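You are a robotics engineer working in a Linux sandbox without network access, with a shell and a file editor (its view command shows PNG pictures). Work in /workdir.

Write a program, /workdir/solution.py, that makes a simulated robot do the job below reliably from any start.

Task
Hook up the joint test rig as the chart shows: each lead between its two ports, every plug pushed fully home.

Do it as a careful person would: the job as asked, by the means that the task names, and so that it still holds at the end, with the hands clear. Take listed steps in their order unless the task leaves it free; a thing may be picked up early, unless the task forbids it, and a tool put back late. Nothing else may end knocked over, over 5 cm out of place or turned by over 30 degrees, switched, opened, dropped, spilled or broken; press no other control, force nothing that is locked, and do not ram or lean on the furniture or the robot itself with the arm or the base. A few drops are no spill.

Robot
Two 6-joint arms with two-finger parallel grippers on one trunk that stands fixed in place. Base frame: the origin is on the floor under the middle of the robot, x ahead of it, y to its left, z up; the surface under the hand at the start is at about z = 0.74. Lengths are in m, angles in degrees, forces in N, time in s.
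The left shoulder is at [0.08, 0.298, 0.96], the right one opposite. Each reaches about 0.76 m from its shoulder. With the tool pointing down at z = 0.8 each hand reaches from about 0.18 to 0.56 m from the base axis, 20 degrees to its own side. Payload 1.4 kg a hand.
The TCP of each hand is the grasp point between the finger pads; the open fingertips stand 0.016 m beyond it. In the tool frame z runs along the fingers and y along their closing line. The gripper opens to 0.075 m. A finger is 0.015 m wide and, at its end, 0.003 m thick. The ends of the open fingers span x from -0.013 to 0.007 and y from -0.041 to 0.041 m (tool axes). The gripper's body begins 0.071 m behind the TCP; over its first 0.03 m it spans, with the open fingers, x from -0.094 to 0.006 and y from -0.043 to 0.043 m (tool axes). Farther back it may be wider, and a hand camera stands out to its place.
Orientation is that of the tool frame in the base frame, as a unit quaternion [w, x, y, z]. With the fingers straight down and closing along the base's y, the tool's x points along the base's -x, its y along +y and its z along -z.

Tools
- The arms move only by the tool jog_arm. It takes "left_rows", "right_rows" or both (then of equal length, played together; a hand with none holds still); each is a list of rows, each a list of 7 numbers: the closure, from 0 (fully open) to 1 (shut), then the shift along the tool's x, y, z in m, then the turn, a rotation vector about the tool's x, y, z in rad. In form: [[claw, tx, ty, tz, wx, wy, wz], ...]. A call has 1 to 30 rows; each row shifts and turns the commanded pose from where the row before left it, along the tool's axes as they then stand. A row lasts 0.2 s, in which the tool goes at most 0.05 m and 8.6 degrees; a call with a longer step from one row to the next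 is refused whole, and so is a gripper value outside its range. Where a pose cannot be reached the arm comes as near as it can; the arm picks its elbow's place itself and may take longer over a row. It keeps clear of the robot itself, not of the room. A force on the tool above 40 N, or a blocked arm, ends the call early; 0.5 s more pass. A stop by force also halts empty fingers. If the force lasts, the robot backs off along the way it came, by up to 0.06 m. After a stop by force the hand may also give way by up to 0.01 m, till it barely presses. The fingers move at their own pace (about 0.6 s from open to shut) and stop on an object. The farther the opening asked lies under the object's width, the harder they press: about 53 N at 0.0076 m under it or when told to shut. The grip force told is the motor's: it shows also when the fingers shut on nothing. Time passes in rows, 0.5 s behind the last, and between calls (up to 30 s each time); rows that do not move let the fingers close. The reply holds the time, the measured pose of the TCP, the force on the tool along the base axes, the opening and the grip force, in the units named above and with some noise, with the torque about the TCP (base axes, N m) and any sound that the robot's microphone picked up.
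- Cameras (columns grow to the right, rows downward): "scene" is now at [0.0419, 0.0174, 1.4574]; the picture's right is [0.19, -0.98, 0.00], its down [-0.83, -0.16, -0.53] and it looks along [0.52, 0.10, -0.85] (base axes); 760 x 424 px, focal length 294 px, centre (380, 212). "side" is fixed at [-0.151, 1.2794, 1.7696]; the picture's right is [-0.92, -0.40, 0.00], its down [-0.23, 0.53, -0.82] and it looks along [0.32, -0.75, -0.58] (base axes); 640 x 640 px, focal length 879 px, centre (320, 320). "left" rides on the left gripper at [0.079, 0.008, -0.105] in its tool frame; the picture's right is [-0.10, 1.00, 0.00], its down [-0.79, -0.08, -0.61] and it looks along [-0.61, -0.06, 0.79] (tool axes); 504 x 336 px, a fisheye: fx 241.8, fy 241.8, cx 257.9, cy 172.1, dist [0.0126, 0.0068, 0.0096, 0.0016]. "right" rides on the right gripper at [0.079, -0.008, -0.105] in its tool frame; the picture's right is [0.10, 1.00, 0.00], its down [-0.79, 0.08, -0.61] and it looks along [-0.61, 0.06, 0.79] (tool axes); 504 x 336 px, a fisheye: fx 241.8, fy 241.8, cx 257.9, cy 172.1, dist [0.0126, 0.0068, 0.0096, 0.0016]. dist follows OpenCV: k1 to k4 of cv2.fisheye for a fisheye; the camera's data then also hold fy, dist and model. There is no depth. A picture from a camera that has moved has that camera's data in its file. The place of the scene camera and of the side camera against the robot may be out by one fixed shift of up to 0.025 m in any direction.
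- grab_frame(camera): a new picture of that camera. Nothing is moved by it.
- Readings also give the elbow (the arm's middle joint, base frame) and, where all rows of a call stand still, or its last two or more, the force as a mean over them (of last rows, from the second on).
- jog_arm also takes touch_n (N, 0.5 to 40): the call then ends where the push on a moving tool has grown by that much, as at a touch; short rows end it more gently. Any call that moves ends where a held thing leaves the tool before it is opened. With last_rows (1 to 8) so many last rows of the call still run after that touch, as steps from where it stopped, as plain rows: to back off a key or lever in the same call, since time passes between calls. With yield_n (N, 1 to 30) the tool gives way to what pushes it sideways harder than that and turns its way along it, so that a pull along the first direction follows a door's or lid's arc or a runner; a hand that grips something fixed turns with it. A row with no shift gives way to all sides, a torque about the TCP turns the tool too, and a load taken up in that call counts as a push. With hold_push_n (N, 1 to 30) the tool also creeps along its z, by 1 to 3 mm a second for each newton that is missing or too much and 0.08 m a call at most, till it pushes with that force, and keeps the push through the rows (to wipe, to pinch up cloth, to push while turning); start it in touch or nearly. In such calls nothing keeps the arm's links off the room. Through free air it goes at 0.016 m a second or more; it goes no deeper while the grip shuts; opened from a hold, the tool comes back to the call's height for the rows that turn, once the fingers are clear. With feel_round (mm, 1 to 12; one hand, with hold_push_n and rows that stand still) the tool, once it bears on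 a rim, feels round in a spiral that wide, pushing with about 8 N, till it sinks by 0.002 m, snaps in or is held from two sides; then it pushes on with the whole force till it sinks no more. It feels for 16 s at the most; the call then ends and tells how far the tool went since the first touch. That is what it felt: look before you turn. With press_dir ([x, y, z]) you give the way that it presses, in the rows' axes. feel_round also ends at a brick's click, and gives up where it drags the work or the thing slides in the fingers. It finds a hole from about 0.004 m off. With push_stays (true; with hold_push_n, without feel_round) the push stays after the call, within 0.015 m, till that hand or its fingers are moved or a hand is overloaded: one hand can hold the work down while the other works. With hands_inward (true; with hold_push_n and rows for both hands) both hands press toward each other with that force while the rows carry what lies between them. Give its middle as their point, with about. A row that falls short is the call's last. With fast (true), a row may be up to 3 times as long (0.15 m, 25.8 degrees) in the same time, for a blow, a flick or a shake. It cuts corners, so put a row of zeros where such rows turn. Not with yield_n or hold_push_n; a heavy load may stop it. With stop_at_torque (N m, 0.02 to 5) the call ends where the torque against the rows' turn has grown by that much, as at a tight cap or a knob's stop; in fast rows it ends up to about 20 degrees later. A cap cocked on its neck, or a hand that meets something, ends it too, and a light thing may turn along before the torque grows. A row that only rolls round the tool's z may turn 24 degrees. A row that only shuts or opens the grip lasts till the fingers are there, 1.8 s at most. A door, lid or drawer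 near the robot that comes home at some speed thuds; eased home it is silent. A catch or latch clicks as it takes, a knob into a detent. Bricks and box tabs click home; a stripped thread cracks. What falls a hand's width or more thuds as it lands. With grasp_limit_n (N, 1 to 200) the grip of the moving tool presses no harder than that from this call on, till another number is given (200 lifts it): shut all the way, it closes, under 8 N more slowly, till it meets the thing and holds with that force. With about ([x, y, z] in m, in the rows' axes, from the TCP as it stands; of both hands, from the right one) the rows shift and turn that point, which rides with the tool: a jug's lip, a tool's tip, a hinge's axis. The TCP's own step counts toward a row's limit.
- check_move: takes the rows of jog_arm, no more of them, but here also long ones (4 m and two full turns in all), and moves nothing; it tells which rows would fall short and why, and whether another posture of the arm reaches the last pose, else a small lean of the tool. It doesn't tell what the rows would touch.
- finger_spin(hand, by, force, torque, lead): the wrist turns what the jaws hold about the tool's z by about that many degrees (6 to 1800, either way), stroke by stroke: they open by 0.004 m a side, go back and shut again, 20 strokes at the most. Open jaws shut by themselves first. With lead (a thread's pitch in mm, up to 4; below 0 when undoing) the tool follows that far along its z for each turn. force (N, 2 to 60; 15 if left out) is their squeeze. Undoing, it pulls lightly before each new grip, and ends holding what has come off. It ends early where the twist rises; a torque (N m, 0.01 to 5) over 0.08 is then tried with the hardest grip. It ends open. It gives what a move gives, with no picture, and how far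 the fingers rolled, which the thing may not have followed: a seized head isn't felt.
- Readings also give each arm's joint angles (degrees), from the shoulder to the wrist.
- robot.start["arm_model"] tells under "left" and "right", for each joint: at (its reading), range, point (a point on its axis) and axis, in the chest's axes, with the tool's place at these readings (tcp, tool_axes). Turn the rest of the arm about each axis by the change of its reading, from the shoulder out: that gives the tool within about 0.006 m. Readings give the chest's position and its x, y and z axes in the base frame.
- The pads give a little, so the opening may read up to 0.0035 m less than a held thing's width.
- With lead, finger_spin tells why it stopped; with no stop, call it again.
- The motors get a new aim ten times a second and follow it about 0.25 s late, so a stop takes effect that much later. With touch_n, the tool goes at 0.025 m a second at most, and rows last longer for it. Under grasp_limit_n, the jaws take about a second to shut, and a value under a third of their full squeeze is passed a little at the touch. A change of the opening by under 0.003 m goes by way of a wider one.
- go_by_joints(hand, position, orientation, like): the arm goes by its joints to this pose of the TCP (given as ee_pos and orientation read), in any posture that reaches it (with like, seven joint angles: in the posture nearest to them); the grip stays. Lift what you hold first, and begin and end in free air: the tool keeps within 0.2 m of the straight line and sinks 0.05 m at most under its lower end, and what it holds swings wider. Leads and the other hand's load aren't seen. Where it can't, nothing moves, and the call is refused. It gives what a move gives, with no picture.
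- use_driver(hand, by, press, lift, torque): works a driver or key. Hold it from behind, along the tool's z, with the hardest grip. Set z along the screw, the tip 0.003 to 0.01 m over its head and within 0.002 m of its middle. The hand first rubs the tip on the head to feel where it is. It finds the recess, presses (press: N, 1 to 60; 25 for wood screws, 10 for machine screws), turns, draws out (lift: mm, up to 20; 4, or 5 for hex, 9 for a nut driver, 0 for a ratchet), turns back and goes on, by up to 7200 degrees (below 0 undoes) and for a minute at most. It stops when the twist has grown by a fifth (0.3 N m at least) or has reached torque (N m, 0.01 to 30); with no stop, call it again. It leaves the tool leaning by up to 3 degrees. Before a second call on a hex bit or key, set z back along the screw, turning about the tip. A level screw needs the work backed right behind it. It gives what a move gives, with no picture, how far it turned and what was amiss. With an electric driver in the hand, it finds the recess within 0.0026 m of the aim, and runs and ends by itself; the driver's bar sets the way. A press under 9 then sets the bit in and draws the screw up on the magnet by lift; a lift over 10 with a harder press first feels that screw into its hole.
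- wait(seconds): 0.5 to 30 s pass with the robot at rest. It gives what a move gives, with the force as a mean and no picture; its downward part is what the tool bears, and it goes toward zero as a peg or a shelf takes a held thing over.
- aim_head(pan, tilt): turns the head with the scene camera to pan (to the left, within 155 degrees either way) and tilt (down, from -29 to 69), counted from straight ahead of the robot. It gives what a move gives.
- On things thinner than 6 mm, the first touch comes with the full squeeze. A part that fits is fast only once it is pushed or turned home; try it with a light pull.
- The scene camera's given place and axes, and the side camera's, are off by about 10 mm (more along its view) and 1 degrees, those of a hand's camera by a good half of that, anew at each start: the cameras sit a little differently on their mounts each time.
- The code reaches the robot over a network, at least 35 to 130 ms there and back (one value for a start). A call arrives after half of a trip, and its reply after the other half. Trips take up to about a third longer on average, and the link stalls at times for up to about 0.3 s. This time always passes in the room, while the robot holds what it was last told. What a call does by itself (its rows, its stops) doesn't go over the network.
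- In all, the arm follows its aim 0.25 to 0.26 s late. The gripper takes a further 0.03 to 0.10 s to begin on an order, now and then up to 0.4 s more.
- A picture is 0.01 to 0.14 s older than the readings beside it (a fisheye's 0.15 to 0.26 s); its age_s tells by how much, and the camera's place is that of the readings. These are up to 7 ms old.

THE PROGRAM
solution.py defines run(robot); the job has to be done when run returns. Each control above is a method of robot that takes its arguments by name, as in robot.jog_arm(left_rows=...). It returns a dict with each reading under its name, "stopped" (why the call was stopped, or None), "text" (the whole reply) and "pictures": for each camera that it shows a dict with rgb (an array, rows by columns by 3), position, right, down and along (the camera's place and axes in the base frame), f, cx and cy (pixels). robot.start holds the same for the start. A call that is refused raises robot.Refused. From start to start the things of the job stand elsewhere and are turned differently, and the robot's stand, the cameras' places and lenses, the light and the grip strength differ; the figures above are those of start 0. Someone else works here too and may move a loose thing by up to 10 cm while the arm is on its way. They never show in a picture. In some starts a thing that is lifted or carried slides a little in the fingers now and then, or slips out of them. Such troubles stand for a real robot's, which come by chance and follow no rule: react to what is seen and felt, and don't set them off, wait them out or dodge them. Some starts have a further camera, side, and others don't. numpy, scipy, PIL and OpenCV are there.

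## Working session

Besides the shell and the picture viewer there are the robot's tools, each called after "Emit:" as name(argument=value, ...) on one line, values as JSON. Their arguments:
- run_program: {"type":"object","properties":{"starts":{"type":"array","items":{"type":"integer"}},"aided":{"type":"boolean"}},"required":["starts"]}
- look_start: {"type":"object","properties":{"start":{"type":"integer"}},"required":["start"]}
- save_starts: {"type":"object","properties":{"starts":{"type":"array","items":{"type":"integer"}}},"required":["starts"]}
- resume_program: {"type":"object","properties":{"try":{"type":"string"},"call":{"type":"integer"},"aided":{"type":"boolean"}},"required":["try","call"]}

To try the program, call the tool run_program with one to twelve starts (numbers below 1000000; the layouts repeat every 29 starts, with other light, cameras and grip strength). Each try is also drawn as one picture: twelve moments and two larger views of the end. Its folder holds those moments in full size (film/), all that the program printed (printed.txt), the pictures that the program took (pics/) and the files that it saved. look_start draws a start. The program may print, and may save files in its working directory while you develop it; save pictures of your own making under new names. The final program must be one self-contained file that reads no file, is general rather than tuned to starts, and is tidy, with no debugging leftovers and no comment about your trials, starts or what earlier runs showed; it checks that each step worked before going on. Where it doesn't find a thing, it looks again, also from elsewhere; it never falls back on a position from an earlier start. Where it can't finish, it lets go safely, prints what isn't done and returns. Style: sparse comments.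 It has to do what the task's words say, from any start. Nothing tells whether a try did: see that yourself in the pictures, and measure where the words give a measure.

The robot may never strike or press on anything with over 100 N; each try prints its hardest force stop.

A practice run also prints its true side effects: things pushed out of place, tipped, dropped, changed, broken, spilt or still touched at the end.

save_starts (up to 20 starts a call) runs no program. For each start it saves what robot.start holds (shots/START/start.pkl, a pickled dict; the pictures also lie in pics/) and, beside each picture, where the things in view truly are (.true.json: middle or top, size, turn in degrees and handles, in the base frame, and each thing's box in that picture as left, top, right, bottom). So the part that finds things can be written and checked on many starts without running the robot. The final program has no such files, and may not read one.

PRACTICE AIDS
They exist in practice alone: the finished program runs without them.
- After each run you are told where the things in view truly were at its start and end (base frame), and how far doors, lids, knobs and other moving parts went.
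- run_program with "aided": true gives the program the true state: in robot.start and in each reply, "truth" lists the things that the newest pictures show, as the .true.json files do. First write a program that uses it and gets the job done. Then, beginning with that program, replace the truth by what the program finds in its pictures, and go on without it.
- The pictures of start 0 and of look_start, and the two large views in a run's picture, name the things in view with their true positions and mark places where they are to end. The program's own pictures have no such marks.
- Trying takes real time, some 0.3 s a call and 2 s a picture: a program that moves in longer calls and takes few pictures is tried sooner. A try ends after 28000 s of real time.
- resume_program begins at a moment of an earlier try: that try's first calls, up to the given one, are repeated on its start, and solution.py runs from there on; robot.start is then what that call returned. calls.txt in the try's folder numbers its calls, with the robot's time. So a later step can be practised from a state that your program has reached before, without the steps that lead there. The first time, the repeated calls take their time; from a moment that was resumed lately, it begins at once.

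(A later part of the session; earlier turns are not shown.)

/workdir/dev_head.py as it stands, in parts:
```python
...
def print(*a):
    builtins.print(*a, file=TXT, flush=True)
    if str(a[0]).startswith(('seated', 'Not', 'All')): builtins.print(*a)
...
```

View /workdir/v/a.png

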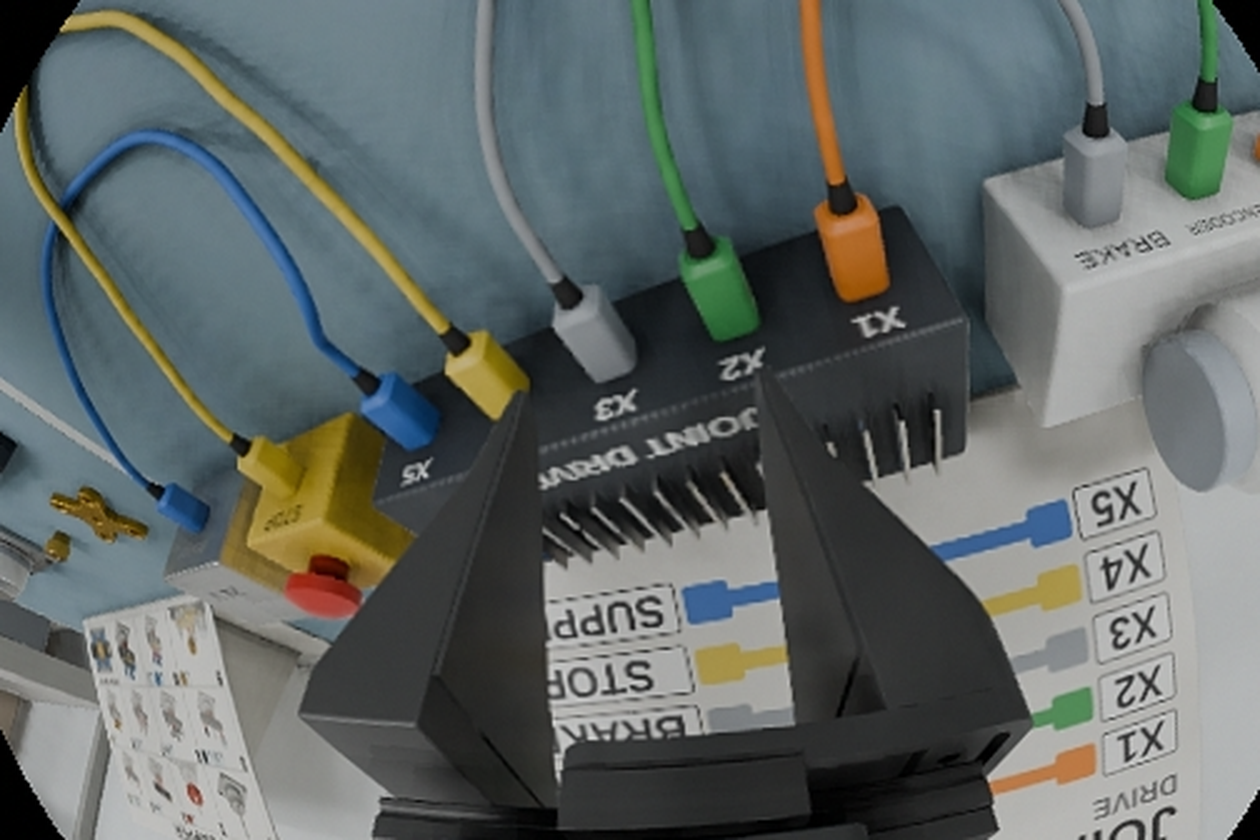

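Emit:
run_program(starts=[312,313,314,315,316,317,318,319,320,321,322,323])

```text
start 312: the program ran to its end; ended at 1627 s after 884 calls; force stops 0; side effects: none; picture: runs/031_start312/film.png
truly, at the start (base frame, m): orange lead middle [0.317, 0.157, 0.745]; orange plug middle [0.448, 0.182, 0.748], turned -96.0 degrees; orange plug middle [0.438, 0.101, 0.748], turned -99.0 degrees; green lead middle [0.356, -0.185, 0.745]; green plug middle [0.449, -0.095, 0.748], turned -63.0 degrees; green plug middle [0.486, -0.155, 0.748], turned -62.0 degrees; grey lead middle [0.337, 0.242, 0.745]; grey plug middle [0.443, 0.322, 0.748], turned -70.0 degrees; grey plug middle [0.47, 0.247, 0.749], turned -72.0 degrees; yellow lead middle [0.321, -0.234, 0.744]; yellow plug middle [0.453, -0.205, 0.749], turned -97.0 degrees; yellow plug middle [0.438, -0.304, 0.748], turned -101.0 degrees; blue lead middle [0.341, 0.02, 0.744]; blue plug middle [0.472, 0.041, 0.748], turned -99.0 degrees; blue plug middle [0.46, -0.038, 0.748], turned -99.0 degrees; manifold middle [0.308, -0.448, 0.746], turned -80.0 degrees
truly, at the end (base frame, m): orange lead middle [0.413, 0.185, 0.757]; orange plug middle [0.534, 0.274, 0.775], turned -90.0 degrees; orange plug middle [0.534, 0.097, 0.775], turned -90.0 degrees; green lead middle [0.438, 0.156, 0.772]; green plug middle [0.533, 0.229, 0.774], turned 90.0 degrees; green plug middle [0.533, 0.053, 0.775], turned -93.0 degrees; grey lead middle [0.413, 0.094, 0.761]; grey plug middle [0.533, 0.009, 0.775], turned 90.0 degrees; grey plug middle [0.533, 0.184, 0.774], turned 91.0 degrees; yellow lead middle [0.418, -0.108, 0.78]; yellow plug middle [0.533, -0.035, 0.774], turned 90.0 degrees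; yellow plug middle [0.533, -0.171, 0.775], turned 86.0 degrees; blue lead middle [0.415, -0.174, 0.757]; blue plug middle [0.533, -0.079, 0.775], turned -90.0 degrees; blue plug middle [0.533, -0.271, 0.775], turned -91.0 degrees; manifold middle [0.308, -0.448, 0.746], turned -80.0 degrees
Taking the orange lead to MOTOR with the left hand.
Taking the orange lead to X1 with the left hand.
Taking the grey lead to BRAKE with the left hand.
Taking the grey lead to X3 with the left hand.
Setback: the plug was lost from sight
Taking the grey lead to X3 with the left hand.
Setback: the plug was lost from sight
Taking the grey lead to X3 with the left hand.
Setback: the plug does not enter
Taking the grey lead to X3 with the left hand.
Setback: the plug lies otherwise
Taking the grey lead to BRAKE with the left hand.
Taking the grey lead to X3 with the left hand.
Taking the blue lead to SUPPLY with the right hand.
Taking the blue lead to X5 with the right hand.
Taking the green lead to X2 with the right hand.
Taking the green lead to ENCODER with the left hand.
Setback: the plug does not enter
Taking the green lead to ENCODER with the left hand.
Taking the yellow lead to X4 with the right hand.
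Taking the yellow lead to STOP with the right hand.
All ten plugs are home.

start 313: the program ran to its end; ended at 856 s after 458 calls; force stops 0; side effects: none; picture: runs/031_start313/film.png
truly, at the start (base frame, m): orange lead middle [0.257, 0.099, 0.745]; orange plug middle [0.382, 0.138, 0.748], turned -90.0 degrees; orange plug middle [0.387, 0.057, 0.749], turned -92.0 degrees; green lead middle [0.33, -0.104, 0.744]; green plug middle [0.439, -0.029, 0.748], turned -73.0 degrees; green plug middle [0.462, -0.105, 0.748], turned -73.0 degrees; grey lead middle [0.363, 0.356, 0.744]; grey plug middle [0.494, 0.371, 0.748], turned -101.0 degrees; grey plug middle [0.479, 0.292, 0.748], turned -101.0 degrees; yellow lead middle [0.347, -0.222, 0.744]; yellow plug middle [0.465, -0.16, 0.748], turned -80.0 degrees; yellow plug middle [0.479, -0.239, 0.748], turned -80.0 degrees; blue lead middle [0.332, 0.083, 0.744]; blue plug middle [0.468, 0.1, 0.748], turned -102.0 degrees; blue plug middle [0.444, 0.019, 0.748], turned -97.0 degrees; manifold middle [0.308, -0.398, 0.746], turned -80.0 degrees
truly, at the end (base frame, m): orange lead middle [0.413, 0.235, 0.756]; orange plug middle [0.534, 0.324, 0.775], turned -89.0 degrees; orange plug middle [0.534, 0.147, 0.775], turned -90.0 degrees; green lead middle [0.412, 0.191, 0.758]; green plug middle [0.533, 0.279, 0.774], turned -89.0 degrees; green plug middle [0.533, 0.103, 0.774], turned -90.0 degrees; grey lead middle [0.413, 0.147, 0.758]; grey plug middle [0.533, 0.234, 0.775], turned -90.0 degrees; grey plug middle [0.533, 0.059, 0.775], turned -90.0 degrees; yellow lead middle [0.411, -0.055, 0.758]; yellow plug middle [0.533, 0.015, 0.775], turned -90.0 degrees; yellow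 plug middle [0.533, -0.121, 0.775], turned -90.0 degrees; blue lead middle [0.415, -0.123, 0.756]; blue plug middle [0.533, -0.029, 0.775], turned -90.0 degrees; blue plug middle [0.533, -0.221, 0.775], turned -91.0 degrees; manifold middle [0.308, -0.398, 0.746], turned -80.0 degrees
Taking the orange lead to X1 with the left hand.
Taking the orange lead to MOTOR with the left hand.
Taking the grey lead to BRAKE with the left hand.
Taking the grey lead to X3 with the left hand.
Taking the green lead to ENCODER with the left hand.
Taking the green lead to X2 with the left hand.
Taking the blue lead to SUPPLY with the right hand.
Taking the blue lead to X5 with the right hand.
Taking the yellow lead to STOP with the right hand.
Taking the yellow lead to X4 with the left hand.
All ten plugs are home.

start 314: the program ran to its end; ended at 837 s after 455 calls; force stops 0; side effects: none; picture: runs/031_start314/film.png
truly, at the start (base frame, m): orange lead middle [0.304, 0.093, 0.745]; orange plug middle [0.418, 0.167, 0.748], turned -72.0 degrees; orange plug middle [0.433, 0.096, 0.748], turned -71.0 degrees; green lead middle [0.295, -0.083, 0.745]; green plug middle [0.423, -0.086, 0.749], turned -110.0 degrees; green plug middle [0.407, -0.165, 0.748], turned -111.0 degrees; grey lead middle [0.352, 0.257, 0.744]; grey plug middle [0.466, 0.326, 0.748], turned -76.0 degrees; grey plug middle [0.484, 0.249, 0.748], turned -76.0 degrees; yellow lead middle [0.365, -0.319, 0.744]; yellow plug middle [0.478, -0.25, 0.748], turned -76.0 degrees; yellow plug middle [0.498, -0.327, 0.748], turned -76.0 degrees; blue lead middle [0.292, 0.005, 0.745]; blue plug middle [0.423, 0.031, 0.748], turned -92.0 degrees; blue plug middle [0.413, -0.029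, 0.748], turned -88.0 degrees; manifold middle [0.308, -0.448, 0.746], turned -80.0 degrees
truly, at the end (base frame, m): orange lead middle [0.413, 0.186, 0.756]; orange plug middle [0.534, 0.274, 0.775], turned -90.0 degrees; orange plug middle [0.534, 0.097, 0.775], turned -91.0 degrees; green lead middle [0.412, 0.141, 0.758]; green plug middle [0.533, 0.229, 0.774], turned -90.0 degrees; green plug middle [0.533, 0.053, 0.774], turned -90.0 degrees; grey lead middle [0.413, 0.098, 0.758]; grey plug middle [0.533, 0.184, 0.775], turned -90.0 degrees; grey plug middle [0.533, 0.009, 0.775], turned -90.0 degrees; yellow lead middle [0.41, -0.104, 0.758]; yellow plug middle [0.533, -0.035, 0.775], turned -90.0 degrees; yellow plug middle [0.533, -0.171, 0.775], turned -90.0 degrees; blue lead middle [0.415, -0.174, 0.757]; blue plug middle [0.533, -0.079, 0.775], turned -90.0 degrees; blue plug middle [0.533, -0.271, 0.775], turned -90.0 degrees; manifold middle [0.308, -0.448, 0.746], turned -80.0 degrees
Taking the orange lead to MOTOR with the left hand.
Taking the orange lead to X1 with the left hand.
Taking the grey lead to BRAKE with the left hand.
Taking the grey lead to X3 with the left hand.
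Taking the green lead to ENCODER with the left hand.
Taking the green lead to X2 with the left hand.
Taking the blue lead to X5 with the right hand.
Taking the blue lead to SUPPLY with the right hand.
Taking the yellow lead to STOP with the right hand.
Taking the yellow lead to X4 with the right hand.
All ten plugs are home.

start 315: the program ran to its end; ended at 835 s after 436 calls; force stops 0; side effects: none; picture: runs/031_start315/film.png
truly, at the start (base frame, m): orange lead middle [0.373, 0.223, 0.746]; orange plug middle [0.507, 0.211, 0.749], turned -110.0 degrees; orange plug middle [0.474, 0.139, 0.748], turned -112.0 degrees; green lead middle [0.353, -0.079, 0.744]; green plug middle [0.474, -0.025, 0.748], turned -83.0 degrees; green plug middle [0.483, -0.105, 0.748], turned -83.0 degrees; grey lead middle [0.367, 0.268, 0.744]; grey plug middle [0.46, 0.365, 0.748], turned -61.0 degrees; grey plug middle [0.495, 0.291, 0.748], turned -62.0 degrees; yellow lead middle [0.362, -0.254, 0.744]; yellow plug middle [0.458, -0.162, 0.748], turned -64.0 degrees; yellow plug middle [0.493, -0.234, 0.748], turned -64.0 degrees; blue lead middle [0.361, 0.024, 0.744]; blue plug middle [0.468, 0.102, 0.748], turned -73.0 degrees; blue plug middle [0.494, 0.029, 0.748], turned -70.0 degrees; manifold middle [0.308, -0.398, 0.746], turned -80.0 degrees
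truly, at the end (base frame, m): orange lead middle [0.413, 0.236, 0.757]; orange plug middle [0.534, 0.324, 0.775], turned -90.0 degrees; orange plug middle [0.534, 0.147, 0.775], turned -90.0 degrees; green lead middle [0.413, 0.193, 0.757]; green plug middle [0.533, 0.278, 0.775], turned -89.0 degrees; green plug middle [0.533, 0.103, 0.775], turned -90.0 degrees; grey lead middle [0.413, 0.147, 0.757]; grey plug middle [0.533, 0.234, 0.775], turned -90.0 degrees; grey plug middle [0.533, 0.059, 0.774], turned -90.0 degrees; yellow lead middle [0.41, -0.051, 0.757]; yellow plug middle [0.533, 0.015, 0.775], turned -90.0 degrees; yellow plug middle [0.533, -0.121, 0.775], turned -90.0 degrees; blue lead middle [0.415, -0.124, 0.758]; blue plug middle [0.533, -0.029, 0.775], turned -90.0 degrees; blue plug middle [0.533, -0.221, 0.775], turned -90.0 degrees; manifold middle [0.308, -0.398, 0.746], turned -80.0 degrees
Taking the orange lead to X1 with the left hand.
Taking the orange lead to MOTOR with the left hand.
Taking the green lead to ENCODER with the left hand.
Taking the green lead to X2 with the left hand.
Taking the yellow lead to X4 with the right hand.
Taking the yellow lead to STOP with the right hand.
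Taking the blue lead to X5 with the right hand.
Taking the blue lead to SUPPLY with the right hand.
Taking the grey lead to BRAKE with the left hand.
Taking the grey lead to X3 with the left hand.
All ten plugs are home.

start 316: the program ran to its end; ended at 849 s after 435 calls; force stops 0; side effects: none; picture: runs/031_start316/film.png
truly, at the start (base frame, m): orange lead middle [0.358, 0.133, 0.744]; orange plug middle [0.485, 0.173, 0.748], turned -90.0 degrees; orange plug middle [0.485, 0.093, 0.748], turned -90.0 degrees; green lead middle [0.36, -0.138, 0.744]; green plug middle [0.475, -0.071, 0.748], turned -77.0 degrees; green plug middle [0.492, -0.149, 0.748], turned -77.0 degrees; grey lead middle [0.314, 0.262, 0.744]; grey plug middle [0.44, 0.305, 0.748], turned -89.0 degrees; grey plug middle [0.442, 0.225, 0.748], turned -89.0 degrees; yellow lead middle [0.298, -0.293, 0.744]; yellow plug middle [0.412, -0.225, 0.748], turned -77.0 degrees; yellow plug middle [0.43, -0.303, 0.748], turned -77.0 degrees; blue lead middle [0.375, 0.008, 0.744]; blue plug middle [0.501, 0.049, 0.748], turned -90.0 degrees; blue plug middle [0.501, -0.031, 0.748], turned -90.0 degrees; teal t-shirt middle [0.244, 0.603, 0.773]
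truly, at the end (base frame, m): orange lead middle [0.413, 0.185, 0.756]; orange plug middle [0.534, 0.274, 0.775], turned -90.0 degrees; orange plug middle [0.534, 0.097, 0.775], turned -90.0 degrees; green lead middle [0.412, 0.14, 0.758]; green plug middle [0.533, 0.229, 0.775], turned -90.0 degrees; green plug middle [0.533, 0.053, 0.774], turned -90.0 degrees; grey lead middle [0.413, 0.097, 0.758]; grey plug middle [0.533, 0.184, 0.775], turned -90.0 degrees; grey plug middle [0.533, 0.009, 0.775], turned -91.0 degrees; yellow lead middle [0.41, -0.105, 0.757]; yellow plug middle [0.533, -0.035, 0.775], turned -90.0 degrees; yellow plug middle [0.533, -0.171, 0.775], turned -90.0 degrees; blue lead middle [0.415, -0.174, 0.756]; blue plug middle [0.533, -0.079, 0.775], turned -90.0 degrees; blue plug middle [0.533, -0.271, 0.775], turned -90.0 degrees; manifold middle [0.308, -0.448, 0.746], turned -80.0 degrees
Taking the orange lead to MOTOR with the left hand.
Taking the orange lead to X1 with the left hand.
Taking the grey lead to BRAKE with the left hand.
Taking the grey lead to X3 with the left hand.
Taking the green lead to ENCODER with the left hand.
Taking the green lead to X2 with the left hand.
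Taking the blue lead to SUPPLY with the right hand.
Taking the blue lead to X5 with the right hand.
Taking the yellow lead to STOP with the right hand.
Taking the yellow lead to X4 with the right hand.
All ten plugs are home.

start 317: the program ran to its end; ended at 1245 s after 691 calls; force stops 1, the hardest at 49 N; side effects: none; picture: runs/031_start317/film.png
truly, at the start (base frame, m): orange lead middle [0.316, 0.187, 0.744]; orange plug middle [0.447, 0.162, 0.748], turned -118.0 degrees; orange plug middle [0.409, 0.091, 0.748], turned -118.0 degrees; green lead middle [0.322, -0.073, 0.745]; green plug middle [0.444, -0.102, 0.749], turned -123.0 degrees; green plug middle [0.423, -0.163, 0.748], turned -115.0 degrees; grey lead middle [0.351, 0.322, 0.744]; grey plug middle [0.482, 0.303, 0.748], turned -116.0 degrees; grey plug middle [0.447, 0.231, 0.748], turned -116.0 degrees; yellow lead middle [0.357, -0.227, 0.744]; yellow plug middle [0.487, -0.18, 0.748], turned -96.0 degrees; yellow plug middle [0.475, -0.258, 0.748], turned -98.0 degrees; blue lead middle [0.344, 0.001, 0.745]; blue plug middle [0.468, 0.034, 0.748], turned -91.0 degrees; blue plug middle [0.472, -0.031, 0.748], turned -89.0 degrees; manifold middle [0.308, -0.448, 0.746], turned -80.0 degrees
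truly, at the end (base frame, m): orange lead middle [0.413, 0.185, 0.756]; orange plug middle [0.534, 0.274, 0.775], turned -89.0 degrees; orange plug middle [0.534, 0.097, 0.775], turned -90.0 degrees; green lead middle [0.412, 0.14, 0.759]; green plug middle [0.533, 0.228, 0.774], turned -89.0 degrees; green plug middle [0.533, 0.053, 0.775], turned -90.0 degrees; grey lead middle [0.413, 0.098, 0.758]; grey plug middle [0.533, 0.184, 0.775], turned -90.0 degrees; grey plug middle [0.533, 0.009, 0.775], turned -90.0 degrees; yellow lead middle [0.413, -0.118, 0.758]; yellow plug middle [0.533, -0.035, 0.775], turned -90.0 degrees; yellow plug middle [0.533, -0.171, 0.775], turned -90.0 degrees; blue lead middle [0.416, -0.18, 0.767]; blue plug middle [0.533, -0.271, 0.775], turned 90.0 degrees; blue plug middle [0.533, -0.079, 0.775], turned 90.0 degrees; manifold middle [0.308, -0.448, 0.746], turned -80.0 degrees
Taking the grey lead to BRAKE with the left hand.
Setback: stopped in row 13 (left hand): the held thing left the tool; the commanded pose is now the measured one
Taking the orange lead to MOTOR with the left hand.
Taking the orange lead to X1 with the left hand.
Taking the grey lead to BRAKE with the left hand.
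Taking the grey lead to X3 with the left hand.
Taking the green lead to ENCODER with the left hand.
Taking the green lead to X2 with the left hand.
Taking the blue lead to SUPPLY with the right hand.
Taking the blue lead to X5 with the right hand.
Taking the yellow lead to STOP with the right hand.
Setback: stopped in row 10 (right hand): the held thing left the tool; the commanded pose is now the measured one
Taking the yellow lead to STOP with the right hand.
Setback: stopped in row 16 (right hand): the force on the tool passed its limit at 49 N (the readings are from after the stop); the commanded pose is now the measured one
Taking the blue lead to SUPPLY with the right hand.
Taking the yellow lead to STOP with the right hand.
Setback: a cable is caught between the fingers
Taking the yellow lead to X4 with the right hand.
Taking the yellow lead to STOP with the right hand.
Taking the yellow lead to STOP with the right hand.
Taking the blue lead to X5 with the right hand.
All ten plugs are home.

start 318: the program ran to its end; ended at 909 s after 466 calls; force stops 0; side effects: none; picture: runs/031_start318/film.png
truly, at the start (base frame, m): orange lead middle [0.315, 0.163, 0.745]; orange plug middle [0.45, 0.174, 0.748], turned -102.0 degrees; orange plug middle [0.428, 0.092, 0.748], turned -105.0 degrees; green lead middle [0.291, -0.148, 0.744]; green plug middle [0.405, -0.08, 0.748], turned -77.0 degrees; green plug middle [0.424, -0.158, 0.748], turned -77.0 degrees; grey lead middle [0.292, 0.266, 0.744]; grey plug middle [0.413, 0.32, 0.748], turned -83.0 degrees; grey plug middle [0.422, 0.241, 0.748], turned -83.0 degrees; yellow lead middle [0.35, -0.258, 0.744]; yellow plug middle [0.475, -0.213, 0.748], turned -88.0 degrees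; yellow plug middle [0.478, -0.293, 0.748], turned -88.0 degrees; blue lead middle [0.355, 0.092, 0.744]; blue plug middle [0.481, 0.135, 0.748], turned -90.0 degrees; blue plug middle [0.481, 0.055, 0.748], turned -89.0 degrees; manifold middle [0.308, -0.448, 0.746], turned -80.0 degrees
truly, at the end (base frame, m): orange lead middle [0.413, 0.184, 0.759]; orange plug middle [0.534, 0.274, 0.775], turned -90.0 degrees; orange plug middle [0.534, 0.097, 0.775], turned -90.0 degrees; green lead middle [0.413, 0.14, 0.757]; green plug middle [0.533, 0.228, 0.775], turned -88.0 degrees; green plug middle [0.533, 0.053, 0.775], turned -91.0 degrees; grey lead middle [0.413, 0.097, 0.759]; grey plug middle [0.533, 0.184, 0.775], turned -90.0 degrees; grey plug middle [0.533, 0.009, 0.775], turned -90.0 degrees; yellow lead middle [0.41, -0.104, 0.756]; yellow plug middle [0.533, -0.035, 0.775], turned -90.0 degrees; yellow plug middle [0.533, -0.171, 0.775], turned -90.0 degrees; blue lead middle [0.415, -0.173, 0.758]; blue plug middle [0.533, -0.079, 0.775], turned -90.0 degrees; blue plug middle [0.533, -0.271, 0.775], turned -90.0 degrees; manifold middle [0.308, -0.448, 0.746], turned -80.0 degrees
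Taking the green lead to ENCODER with the left hand.
Taking the green lead to X2 with the left hand.
Taking the yellow lead to STOP with the right hand.
Taking the yellow lead to X4 with the right hand.
Taking the blue lead to X5 with the right hand.
Taking the blue lead to SUPPLY with the right hand.
Taking the grey lead to X3 with the left hand.
Taking the grey lead to BRAKE with the left hand.
Taking the orange lead to X1 with the left hand.
Taking the orange lead to MOTOR with the left hand.
Taking the blue lead to X5 with the right hand.
All ten plugs are home.

start 319: the program ran to its end; ended at 1117 s after 572 calls; force stops 1, the hardest at 40 N; side effects: none; picture: runs/031_start319/film.png
truly, at the start (base frame, m): orange lead middle [0.264, 0.119, 0.743]; orange plug middle [0.383, 0.179, 0.748], turned -81.0 degrees; orange plug middle [0.396, 0.1, 0.748], turned -81.0 degrees; green lead middle [0.306, -0.05, 0.745]; green plug middle [0.425, 0.021, 0.748], turned -74.0 degrees; green plug middle [0.431, -0.057, 0.749], turned -75.0 degrees; grey lead middle [0.263, 0.332, 0.743]; grey plug middle [0.378, 0.398, 0.748], turned -78.0 degrees; grey plug middle [0.395, 0.32, 0.748], turned -78.0 degrees; yellow lead middle [0.363, -0.112, 0.744]; yellow plug middle [0.492, -0.144, 0.748], turned -122.0 degrees; yellow plug middle [0.451, -0.212, 0.748], turned -121.0 degrees; blue lead middle [0.37, 0.21, 0.746]; blue plug middle [0.499, 0.181, 0.748], turned -122.0 degrees; blue plug middle [0.457, 0.113, 0.748], turned -122.0 degrees; manifold middle [0.308, -0.348, 0.746], turned -80.0 degrees
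truly, at the end (base frame, m): orange lead middle [0.413, 0.287, 0.757]; orange plug middle [0.534, 0.374, 0.775], turned -90.0 degrees; orange plug middle [0.534, 0.197, 0.775], turned -90.0 degrees; green lead middle [0.412, 0.241, 0.758]; green plug middle [0.533, 0.329, 0.774], turned -90.0 degrees; green plug middle [0.533, 0.153, 0.774], turned -90.0 degrees; grey lead middle [0.413, 0.196, 0.758]; grey plug middle [0.533, 0.284, 0.774], turned -90.0 degrees; grey plug middle [0.533, 0.109, 0.775], turned -90.0 degrees; yellow lead middle [0.41, -0.005, 0.757]; yellow plug middle [0.533, 0.065, 0.775], turned -90.0 degrees; yellow plug middle [0.533, -0.071, 0.775], turned -90.0 degrees; blue lead middle [0.415, -0.077, 0.758]; blue plug middle [0.533, 0.021, 0.775], turned -89.0 degrees; blue plug middle [0.533, -0.171, 0.775], turned -91.0 degrees; coupling middle [0.308, -0.468, 0.749], turned -70.0 degrees
Taking the blue lead to X5 with the left hand.
Taking the blue lead to SUPPLY with the right hand.
Taking the orange lead to MOTOR with the left hand.
Taking the orange lead to X1 with the left hand.
Taking the grey lead to BRAKE with the left hand.
Taking the grey lead to BRAKE with the left hand.
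Setback: stopped in row 1 (left hand): the force on the tool passed its limit at 40 N (the readings are from after the stop); the commanded pose is now the measured one
Taking the grey lead to BRAKE with the left hand.
Taking the grey lead to X3 with the left hand.
Setback: the plug is not where it was
Taking the grey lead to X3 with the left hand.
Taking the grey lead to BRAKE with the left hand.
Taking the green lead to ENCODER with the left hand.
Taking the green lead to X2 with the left hand.
Taking the yellow lead to STOP with the right hand.
Taking the yellow lead to X4 with the left hand.
All ten plugs are home.

start 320: the program ran to its end; ended at 975 s after 507 calls; force stops 0; side effects: none; picture: runs/031_start320/film.png
truly, at the start (base frame, m): orange lead middle [0.295, 0.226, 0.745]; orange plug middle [0.423, 0.266, 0.748], turned -90.0 degrees; orange plug middle [0.422, 0.184, 0.749], turned -91.0 degrees; green lead middle [0.266, 0.011, 0.743]; green plug middle [0.362, 0.102, 0.748], turned -64.0 degrees; green plug middle [0.397, 0.03, 0.748], turned -64.0 degrees; grey lead middle [0.247, 0.369, 0.743]; grey plug middle [0.379, 0.384, 0.748], turned -101.0 degrees; grey plug middle [0.364, 0.306, 0.748], turned -101.0 degrees; yellow lead middle [0.31, -0.202, 0.744]; yellow plug middle [0.404, -0.108, 0.748], turned -63.0 degrees; yellow plug middle [0.441, -0.18, 0.748], turned -63.0 degrees; blue lead middle [0.369, 0.186, 0.744]; blue plug middle [0.5, 0.164, 0.748], turned -118.0 degrees; blue plug middle [0.463, 0.093, 0.748], turned -117.0 degrees; manifold middle [0.308, -0.348, 0.746], turned -80.0 degrees
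truly, at the end (base frame, m): orange lead middle [0.413, 0.286, 0.756]; orange plug middle [0.534, 0.374, 0.775], turned -90.0 degrees; orange plug middle [0.534, 0.197, 0.775], turned -90.0 degrees; green lead middle [0.412, 0.242, 0.757]; green plug middle [0.533, 0.328, 0.775], turned -88.0 degrees; green plug middle [0.533, 0.153, 0.774], turned -91.0 degrees; grey lead middle [0.421, 0.205, 0.775]; grey plug middle [0.533, 0.109, 0.774], turned -90.0 degrees; grey plug middle [0.533, 0.284, 0.775], turned 2.0 degrees; yellow lead middle [0.41, -0.002, 0.756]; yellow plug middle [0.533, 0.065, 0.775], turned -90.0 degrees; yellow plug middle [0.533, -0.071, 0.775], turned -90.0 degrees; blue lead middle [0.415, -0.075, 0.758]; blue plug middle [0.533, 0.021, 0.775], turned -90.0 degrees; blue plug middle [0.533, -0.171, 0.774], turned -90.0 degrees; coupling middle [0.308, -0.468, 0.749], turned -70.0 degrees
Taking the yellow lead to STOP with the right hand.
Taking the yellow lead to X4 with the left hand.
Taking the blue lead to X5 with the left hand.
Taking the blue lead to SUPPLY with the right hand.
Taking the orange lead to MOTOR with the left hand.
Taking the orange lead to X1 with the left hand.
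Taking the green lead to ENCODER with the left hand.
Taking the green lead to X2 with the left hand.
Taking the grey lead to X3 with the left hand.
Setback: the plug is not where it was
Taking the grey lead to X3 with the left hand.
Taking the grey lead to BRAKE with the left hand.
Setback: the plug was lost from sight
Taking the grey lead to BRAKE with the left hand.
Setback: the plug was lost from sight
Taking the grey lead to BRAKE with the left hand.
Setback: the plug is not where it was
Taking the grey lead to BRAKE with the left hand.
Setback: the plug is not where it was
Taking the grey lead to X3 with the left hand.
Taking the grey lead to BRAKE with the left hand.
All ten plugs are home.

start 321: the program ran to its end; ended at 1042 s after 535 calls; force stops 0; side effects: none; picture: runs/031_start321/film.png
truly, at the start (base frame, m): orange lead middle [0.307, 0.061, 0.744]; orange plug middle [0.425, 0.123, 0.748], turned -80.0 degrees; orange plug middle [0.439, 0.045, 0.748], turned -80.0 degrees; green lead middle [0.283, -0.133, 0.745]; green plug middle [0.373, -0.035, 0.749], turned -62.0 degrees; green plug middle [0.422, -0.125, 0.748], turned -69.0 degrees; grey lead middle [0.362, 0.286, 0.744]; grey plug middle [0.488, 0.244, 0.748], turned -126.0 degrees; grey plug middle [0.441, 0.179, 0.748], turned -126.0 degrees; yellow lead middle [0.307, -0.247, 0.744]; yellow plug middle [0.439, -0.253, 0.748], turned -110.0 degrees; yellow plug middle [0.411, -0.328, 0.748], turned -110.0 degrees; blue lead middle [0.356, -0.045, 0.744]; blue plug middle [0.484, -0.006, 0.748], turned -91.0 degrees; blue plug middle [0.48, -0.085, 0.748], turned -86.0 degrees; teal t-shirt middle [0.244, 0.553, 0.773]
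truly, at the end (base frame, m): orange lead middle [0.413, 0.135, 0.757]; orange plug middle [0.534, 0.224, 0.775], turned -90.0 degrees; orange plug middle [0.534, 0.047, 0.775], turned -90.0 degrees; green lead middle [0.412, 0.091, 0.759]; green plug middle [0.533, 0.179, 0.775], turned -90.0 degrees; green plug middle [0.533, 0.003, 0.775], turned -91.0 degrees; grey lead middle [0.413, 0.048, 0.757]; grey plug middle [0.533, 0.134, 0.775], turned -89.0 degrees; grey plug middle [0.533, -0.041, 0.775], turned -91.0 degrees; yellow lead middle [0.41, -0.153, 0.758]; yellow plug middle [0.533, -0.085, 0.775], turned -90.0 degrees; yellow plug middle [0.533, -0.221, 0.775], turned -90.0 degrees; blue lead middle [0.415, -0.225, 0.756]; blue plug middle [0.533, -0.129, 0.775], turned -90.0 degrees; blue plug middle [0.533, -0.321, 0.775], turned -90.0 degrees; teal t-shirt middle [0.244, 0.553, 0.773]
Taking the grey lead to BRAKE with the left hand.
Taking the grey lead to X3 with the left hand.
Taking the grey lead to BRAKE with the left hand.
Taking the orange lead to X1 with the left hand.
Taking the orange lead to MOTOR with the left hand.
Taking the blue lead to SUPPLY with the right hand.
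Taking the blue lead to X5 with the right hand.
Taking the green lead to X2 with the right hand.
Taking the green lead to X2 with the right hand.
Taking the green lead to ENCODER with the left hand.
Taking the yellow lead to STOP with the right hand.
Taking the yellow lead to X4 with the right hand.
Taking the yellow lead to STOP with the right hand.
All ten plugs are home.

start 322: the program ran to its end; ended at 1159 s after 614 calls; force stops 0; side effects: none; picture: runs/031_start322/film.png
truly, at the start (base frame, m): orange lead middle [0.344, 0.022, 0.748]; orange plug middle [0.457, 0.092, 0.748], turned -81.0 degrees; orange plug middle [0.471, 0.013, 0.748], turned -78.0 degrees; green lead middle [0.273, -0.007, 0.745]; green plug middle [0.402, 0.015, 0.749], turned -100.0 degrees; green plug middle [0.394, -0.068, 0.748], turned -99.0 degrees; grey lead middle [0.287, 0.152, 0.744]; grey plug middle [0.394, 0.23, 0.748], turned -71.0 degrees; grey plug middle [0.419, 0.154, 0.748], turned -71.0 degrees; yellow lead middle [0.306, -0.133, 0.744]; yellow plug middle [0.439, -0.122, 0.748], turned -103.0 degrees; yellow plug middle [0.42, -0.2, 0.748], turned -103.0 degrees; blue lead middle [0.344, 0.013, 0.744]; blue plug middle [0.471, 0.052, 0.748], turned -91.0 degrees; blue plug middle [0.47, -0.028, 0.748], turned -91.0 degrees; manifold middle [0.308, -0.448, 0.746], turned -80.0 degrees
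truly, at the end (base frame, m): orange lead middle [0.416, 0.177, 0.757]; orange plug middle [0.534, 0.274, 0.775], turned -89.0 degrees; orange plug middle [0.534, 0.097, 0.775], turned -89.0 degrees; green lead middle [0.412, 0.14, 0.758]; green plug middle [0.533, 0.229, 0.774], turned -89.0 degrees; green plug middle [0.533, 0.053, 0.775], turned -90.0 degrees; grey lead middle [0.413, 0.094, 0.756]; grey plug middle [0.533, 0.183, 0.775], turned -89.0 degrees; grey plug middle [0.533, 0.009, 0.775], turned -91.0 degrees; yellow lead middle [0.41, -0.105, 0.756]; yellow plug middle [0.533, -0.035, 0.775], turned -90.0 degrees; yellow plug middle [0.533, -0.171, 0.775], turned -90.0 degrees; blue lead middle [0.415, -0.174, 0.758]; blue plug middle [0.533, -0.08, 0.775], turned -89.0 degrees; blue plug middle [0.533, -0.271, 0.775], turned -92.0 degrees; manifold middle [0.308, -0.448, 0.746], turned -80.0 degrees
Taking the grey lead to X3 with the left hand.
Taking the grey lead to BRAKE with the left hand.
Taking the orange lead to X1 with the left hand.
Setback: a cable is caught between the fingers
Taking the orange lead to MOTOR with the left hand.
Taking the orange lead to X1 with the left hand.
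Taking the green lead to X2 with the left hand.
Taking the green lead to ENCODER with the left hand.
Taking the blue lead to SUPPLY with the right hand.
Setback: the plug does not enter
Taking the blue lead to SUPPLY with the right hand.
Taking the blue lead to X5 with the right hand.
Taking the yellow lead to STOP with the right hand.
Taking the yellow lead to X4 with the right hand.
All ten plugs are home.

start 323: the program ran to its end; ended at 1269 s after 698 calls; force stops 1, the hardest at 40 N; side effects: none; picture: runs/031_start323/film.png
truly, at the start (base frame, m): orange lead middle [0.355, 0.091, 0.744]; orange plug middle [0.483, 0.118, 0.748], turned -98.0 degrees; orange plug middle [0.48, 0.038, 0.748], turned -98.0 degrees; green lead middle [0.29, -0.117, 0.744]; green plug middle [0.407, -0.052, 0.748], turned -78.0 degrees; green plug middle [0.42, -0.131, 0.748], turned -80.0 degrees; grey lead middle [0.329, 0.252, 0.746]; grey plug middle [0.44, 0.296, 0.75], turned 121.0 degrees; grey plug middle [0.437, 0.194, 0.749], turned 55.0 degrees; yellow lead middle [0.277, -0.215, 0.745]; yellow plug middle [0.409, -0.191, 0.749], turned -96.0 degrees; yellow plug middle [0.396, -0.268, 0.748], turned -97.0 degrees; blue lead middle [0.379, -0.168, 0.745]; blue plug middle [0.467, -0.064, 0.748], turned -68.0 degrees; blue plug middle [0.497, -0.138, 0.748], turned -68.0 degrees; teal t-shirt middle [0.244, 0.553, 0.773]
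truly, at the end (base frame, m): orange lead middle [0.413, 0.134, 0.758]; orange plug middle [0.534, 0.224, 0.775], turned -90.0 degrees; orange plug middle [0.534, 0.047, 0.775], turned -89.0 degrees; green lead middle [0.412, 0.089, 0.758]; green plug middle [0.533, 0.179, 0.774], turned -89.0 degrees; green plug middle [0.533, 0.003, 0.775], turned -90.0 degrees; grey lead middle [0.413, 0.048, 0.763]; grey plug middle [0.533, -0.041, 0.775], turned 89.0 degrees; grey plug middle [0.533, 0.134, 0.775], turned 90.0 degrees; yellow lead middle [0.41, -0.149, 0.756]; yellow plug middle [0.533, -0.085, 0.775], turned -90.0 degrees; yellow plug middle [0.533, -0.221, 0.774], turned -90.0 degrees; blue lead middle [0.461, -0.263, 0.794]; blue plug middle [0.533, -0.129, 0.775], turned -90.0 degrees; blue plug middle [0.533, -0.321, 0.775], turned -90.0 degrees; teal t-shirt middle [0.244, 0.553, 0.773]
Taking the grey lead to BRAKE with the left hand.
Taking the grey lead to X3 with the right hand.
Taking the green lead to ENCODER with the left hand.
Taking the green lead to X2 with the left hand.
Taking the orange lead to X1 with the left hand.
Taking the orange lead to MOTOR with the left hand.
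Taking the blue lead to X5 with the right hand.
Taking the blue lead to SUPPLY with the right hand.
Taking the yellow lead to STOP with the right hand.
Setback: stopped in row 19 (right hand): the force on the tool passed its limit at 40 N (the readings are from after the stop); the commanded pose is now the measured one
Taking the blue lead to SUPPLY with the right hand.
Setback: the plug does not enter
Taking the blue lead to SUPPLY with the right hand.
Setback: the fingers shut to 19.9 mm
Taking the blue lead to SUPPLY with the right hand.
Taking the yellow lead to X4 with the right hand.
Taking the yellow lead to STOP with the right hand.
Taking the blue lead to X5 with the right hand.
All ten plugs are home.
```

```bash
cd /workdir && md5sum solution.py final_v8.py && python - <<'EOF'
from PIL import Image
import glob
out=Image.new('RGB',(1200,1000))
for k,s in enumerate((323,312,317,320)):
    p=sorted(glob.glob(f'runs/031_start{s}/pics/*_left.png'))[-1] if s in (312,320) else sorted(glob.glob(f'runs/031_start{s}/pics/*_right.png'),key=lambda n:int(n.split('/')[-1].split('_')[0]))[-2]
    if s in (312,320): p=sorted(glob.glob(f'runs/031_start{s}/pics/*_left.png'),key=lambda n:int(n.split('/')[-1].split('_')[0]))[-1]
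    print(p)
    out.paste(Image.open(p).convert('RGB').resize((600,400),Image.LANCZOS),(600*(k%2),400*(k//2)))
out.crop((0,0,1200,800)).save('v/a.png')
EOF
```

```text
2b80a6563060332958176c5b02bca53e  solution.py
2b80a6563060332958176c5b02bca53e  final_v8.py
runs/031_start323/pics/742_right.png
runs/031_start312/pics/929_left.png
runs/031_start317/pics/732_right.png
runs/031_start320/pics/543_left.png
```

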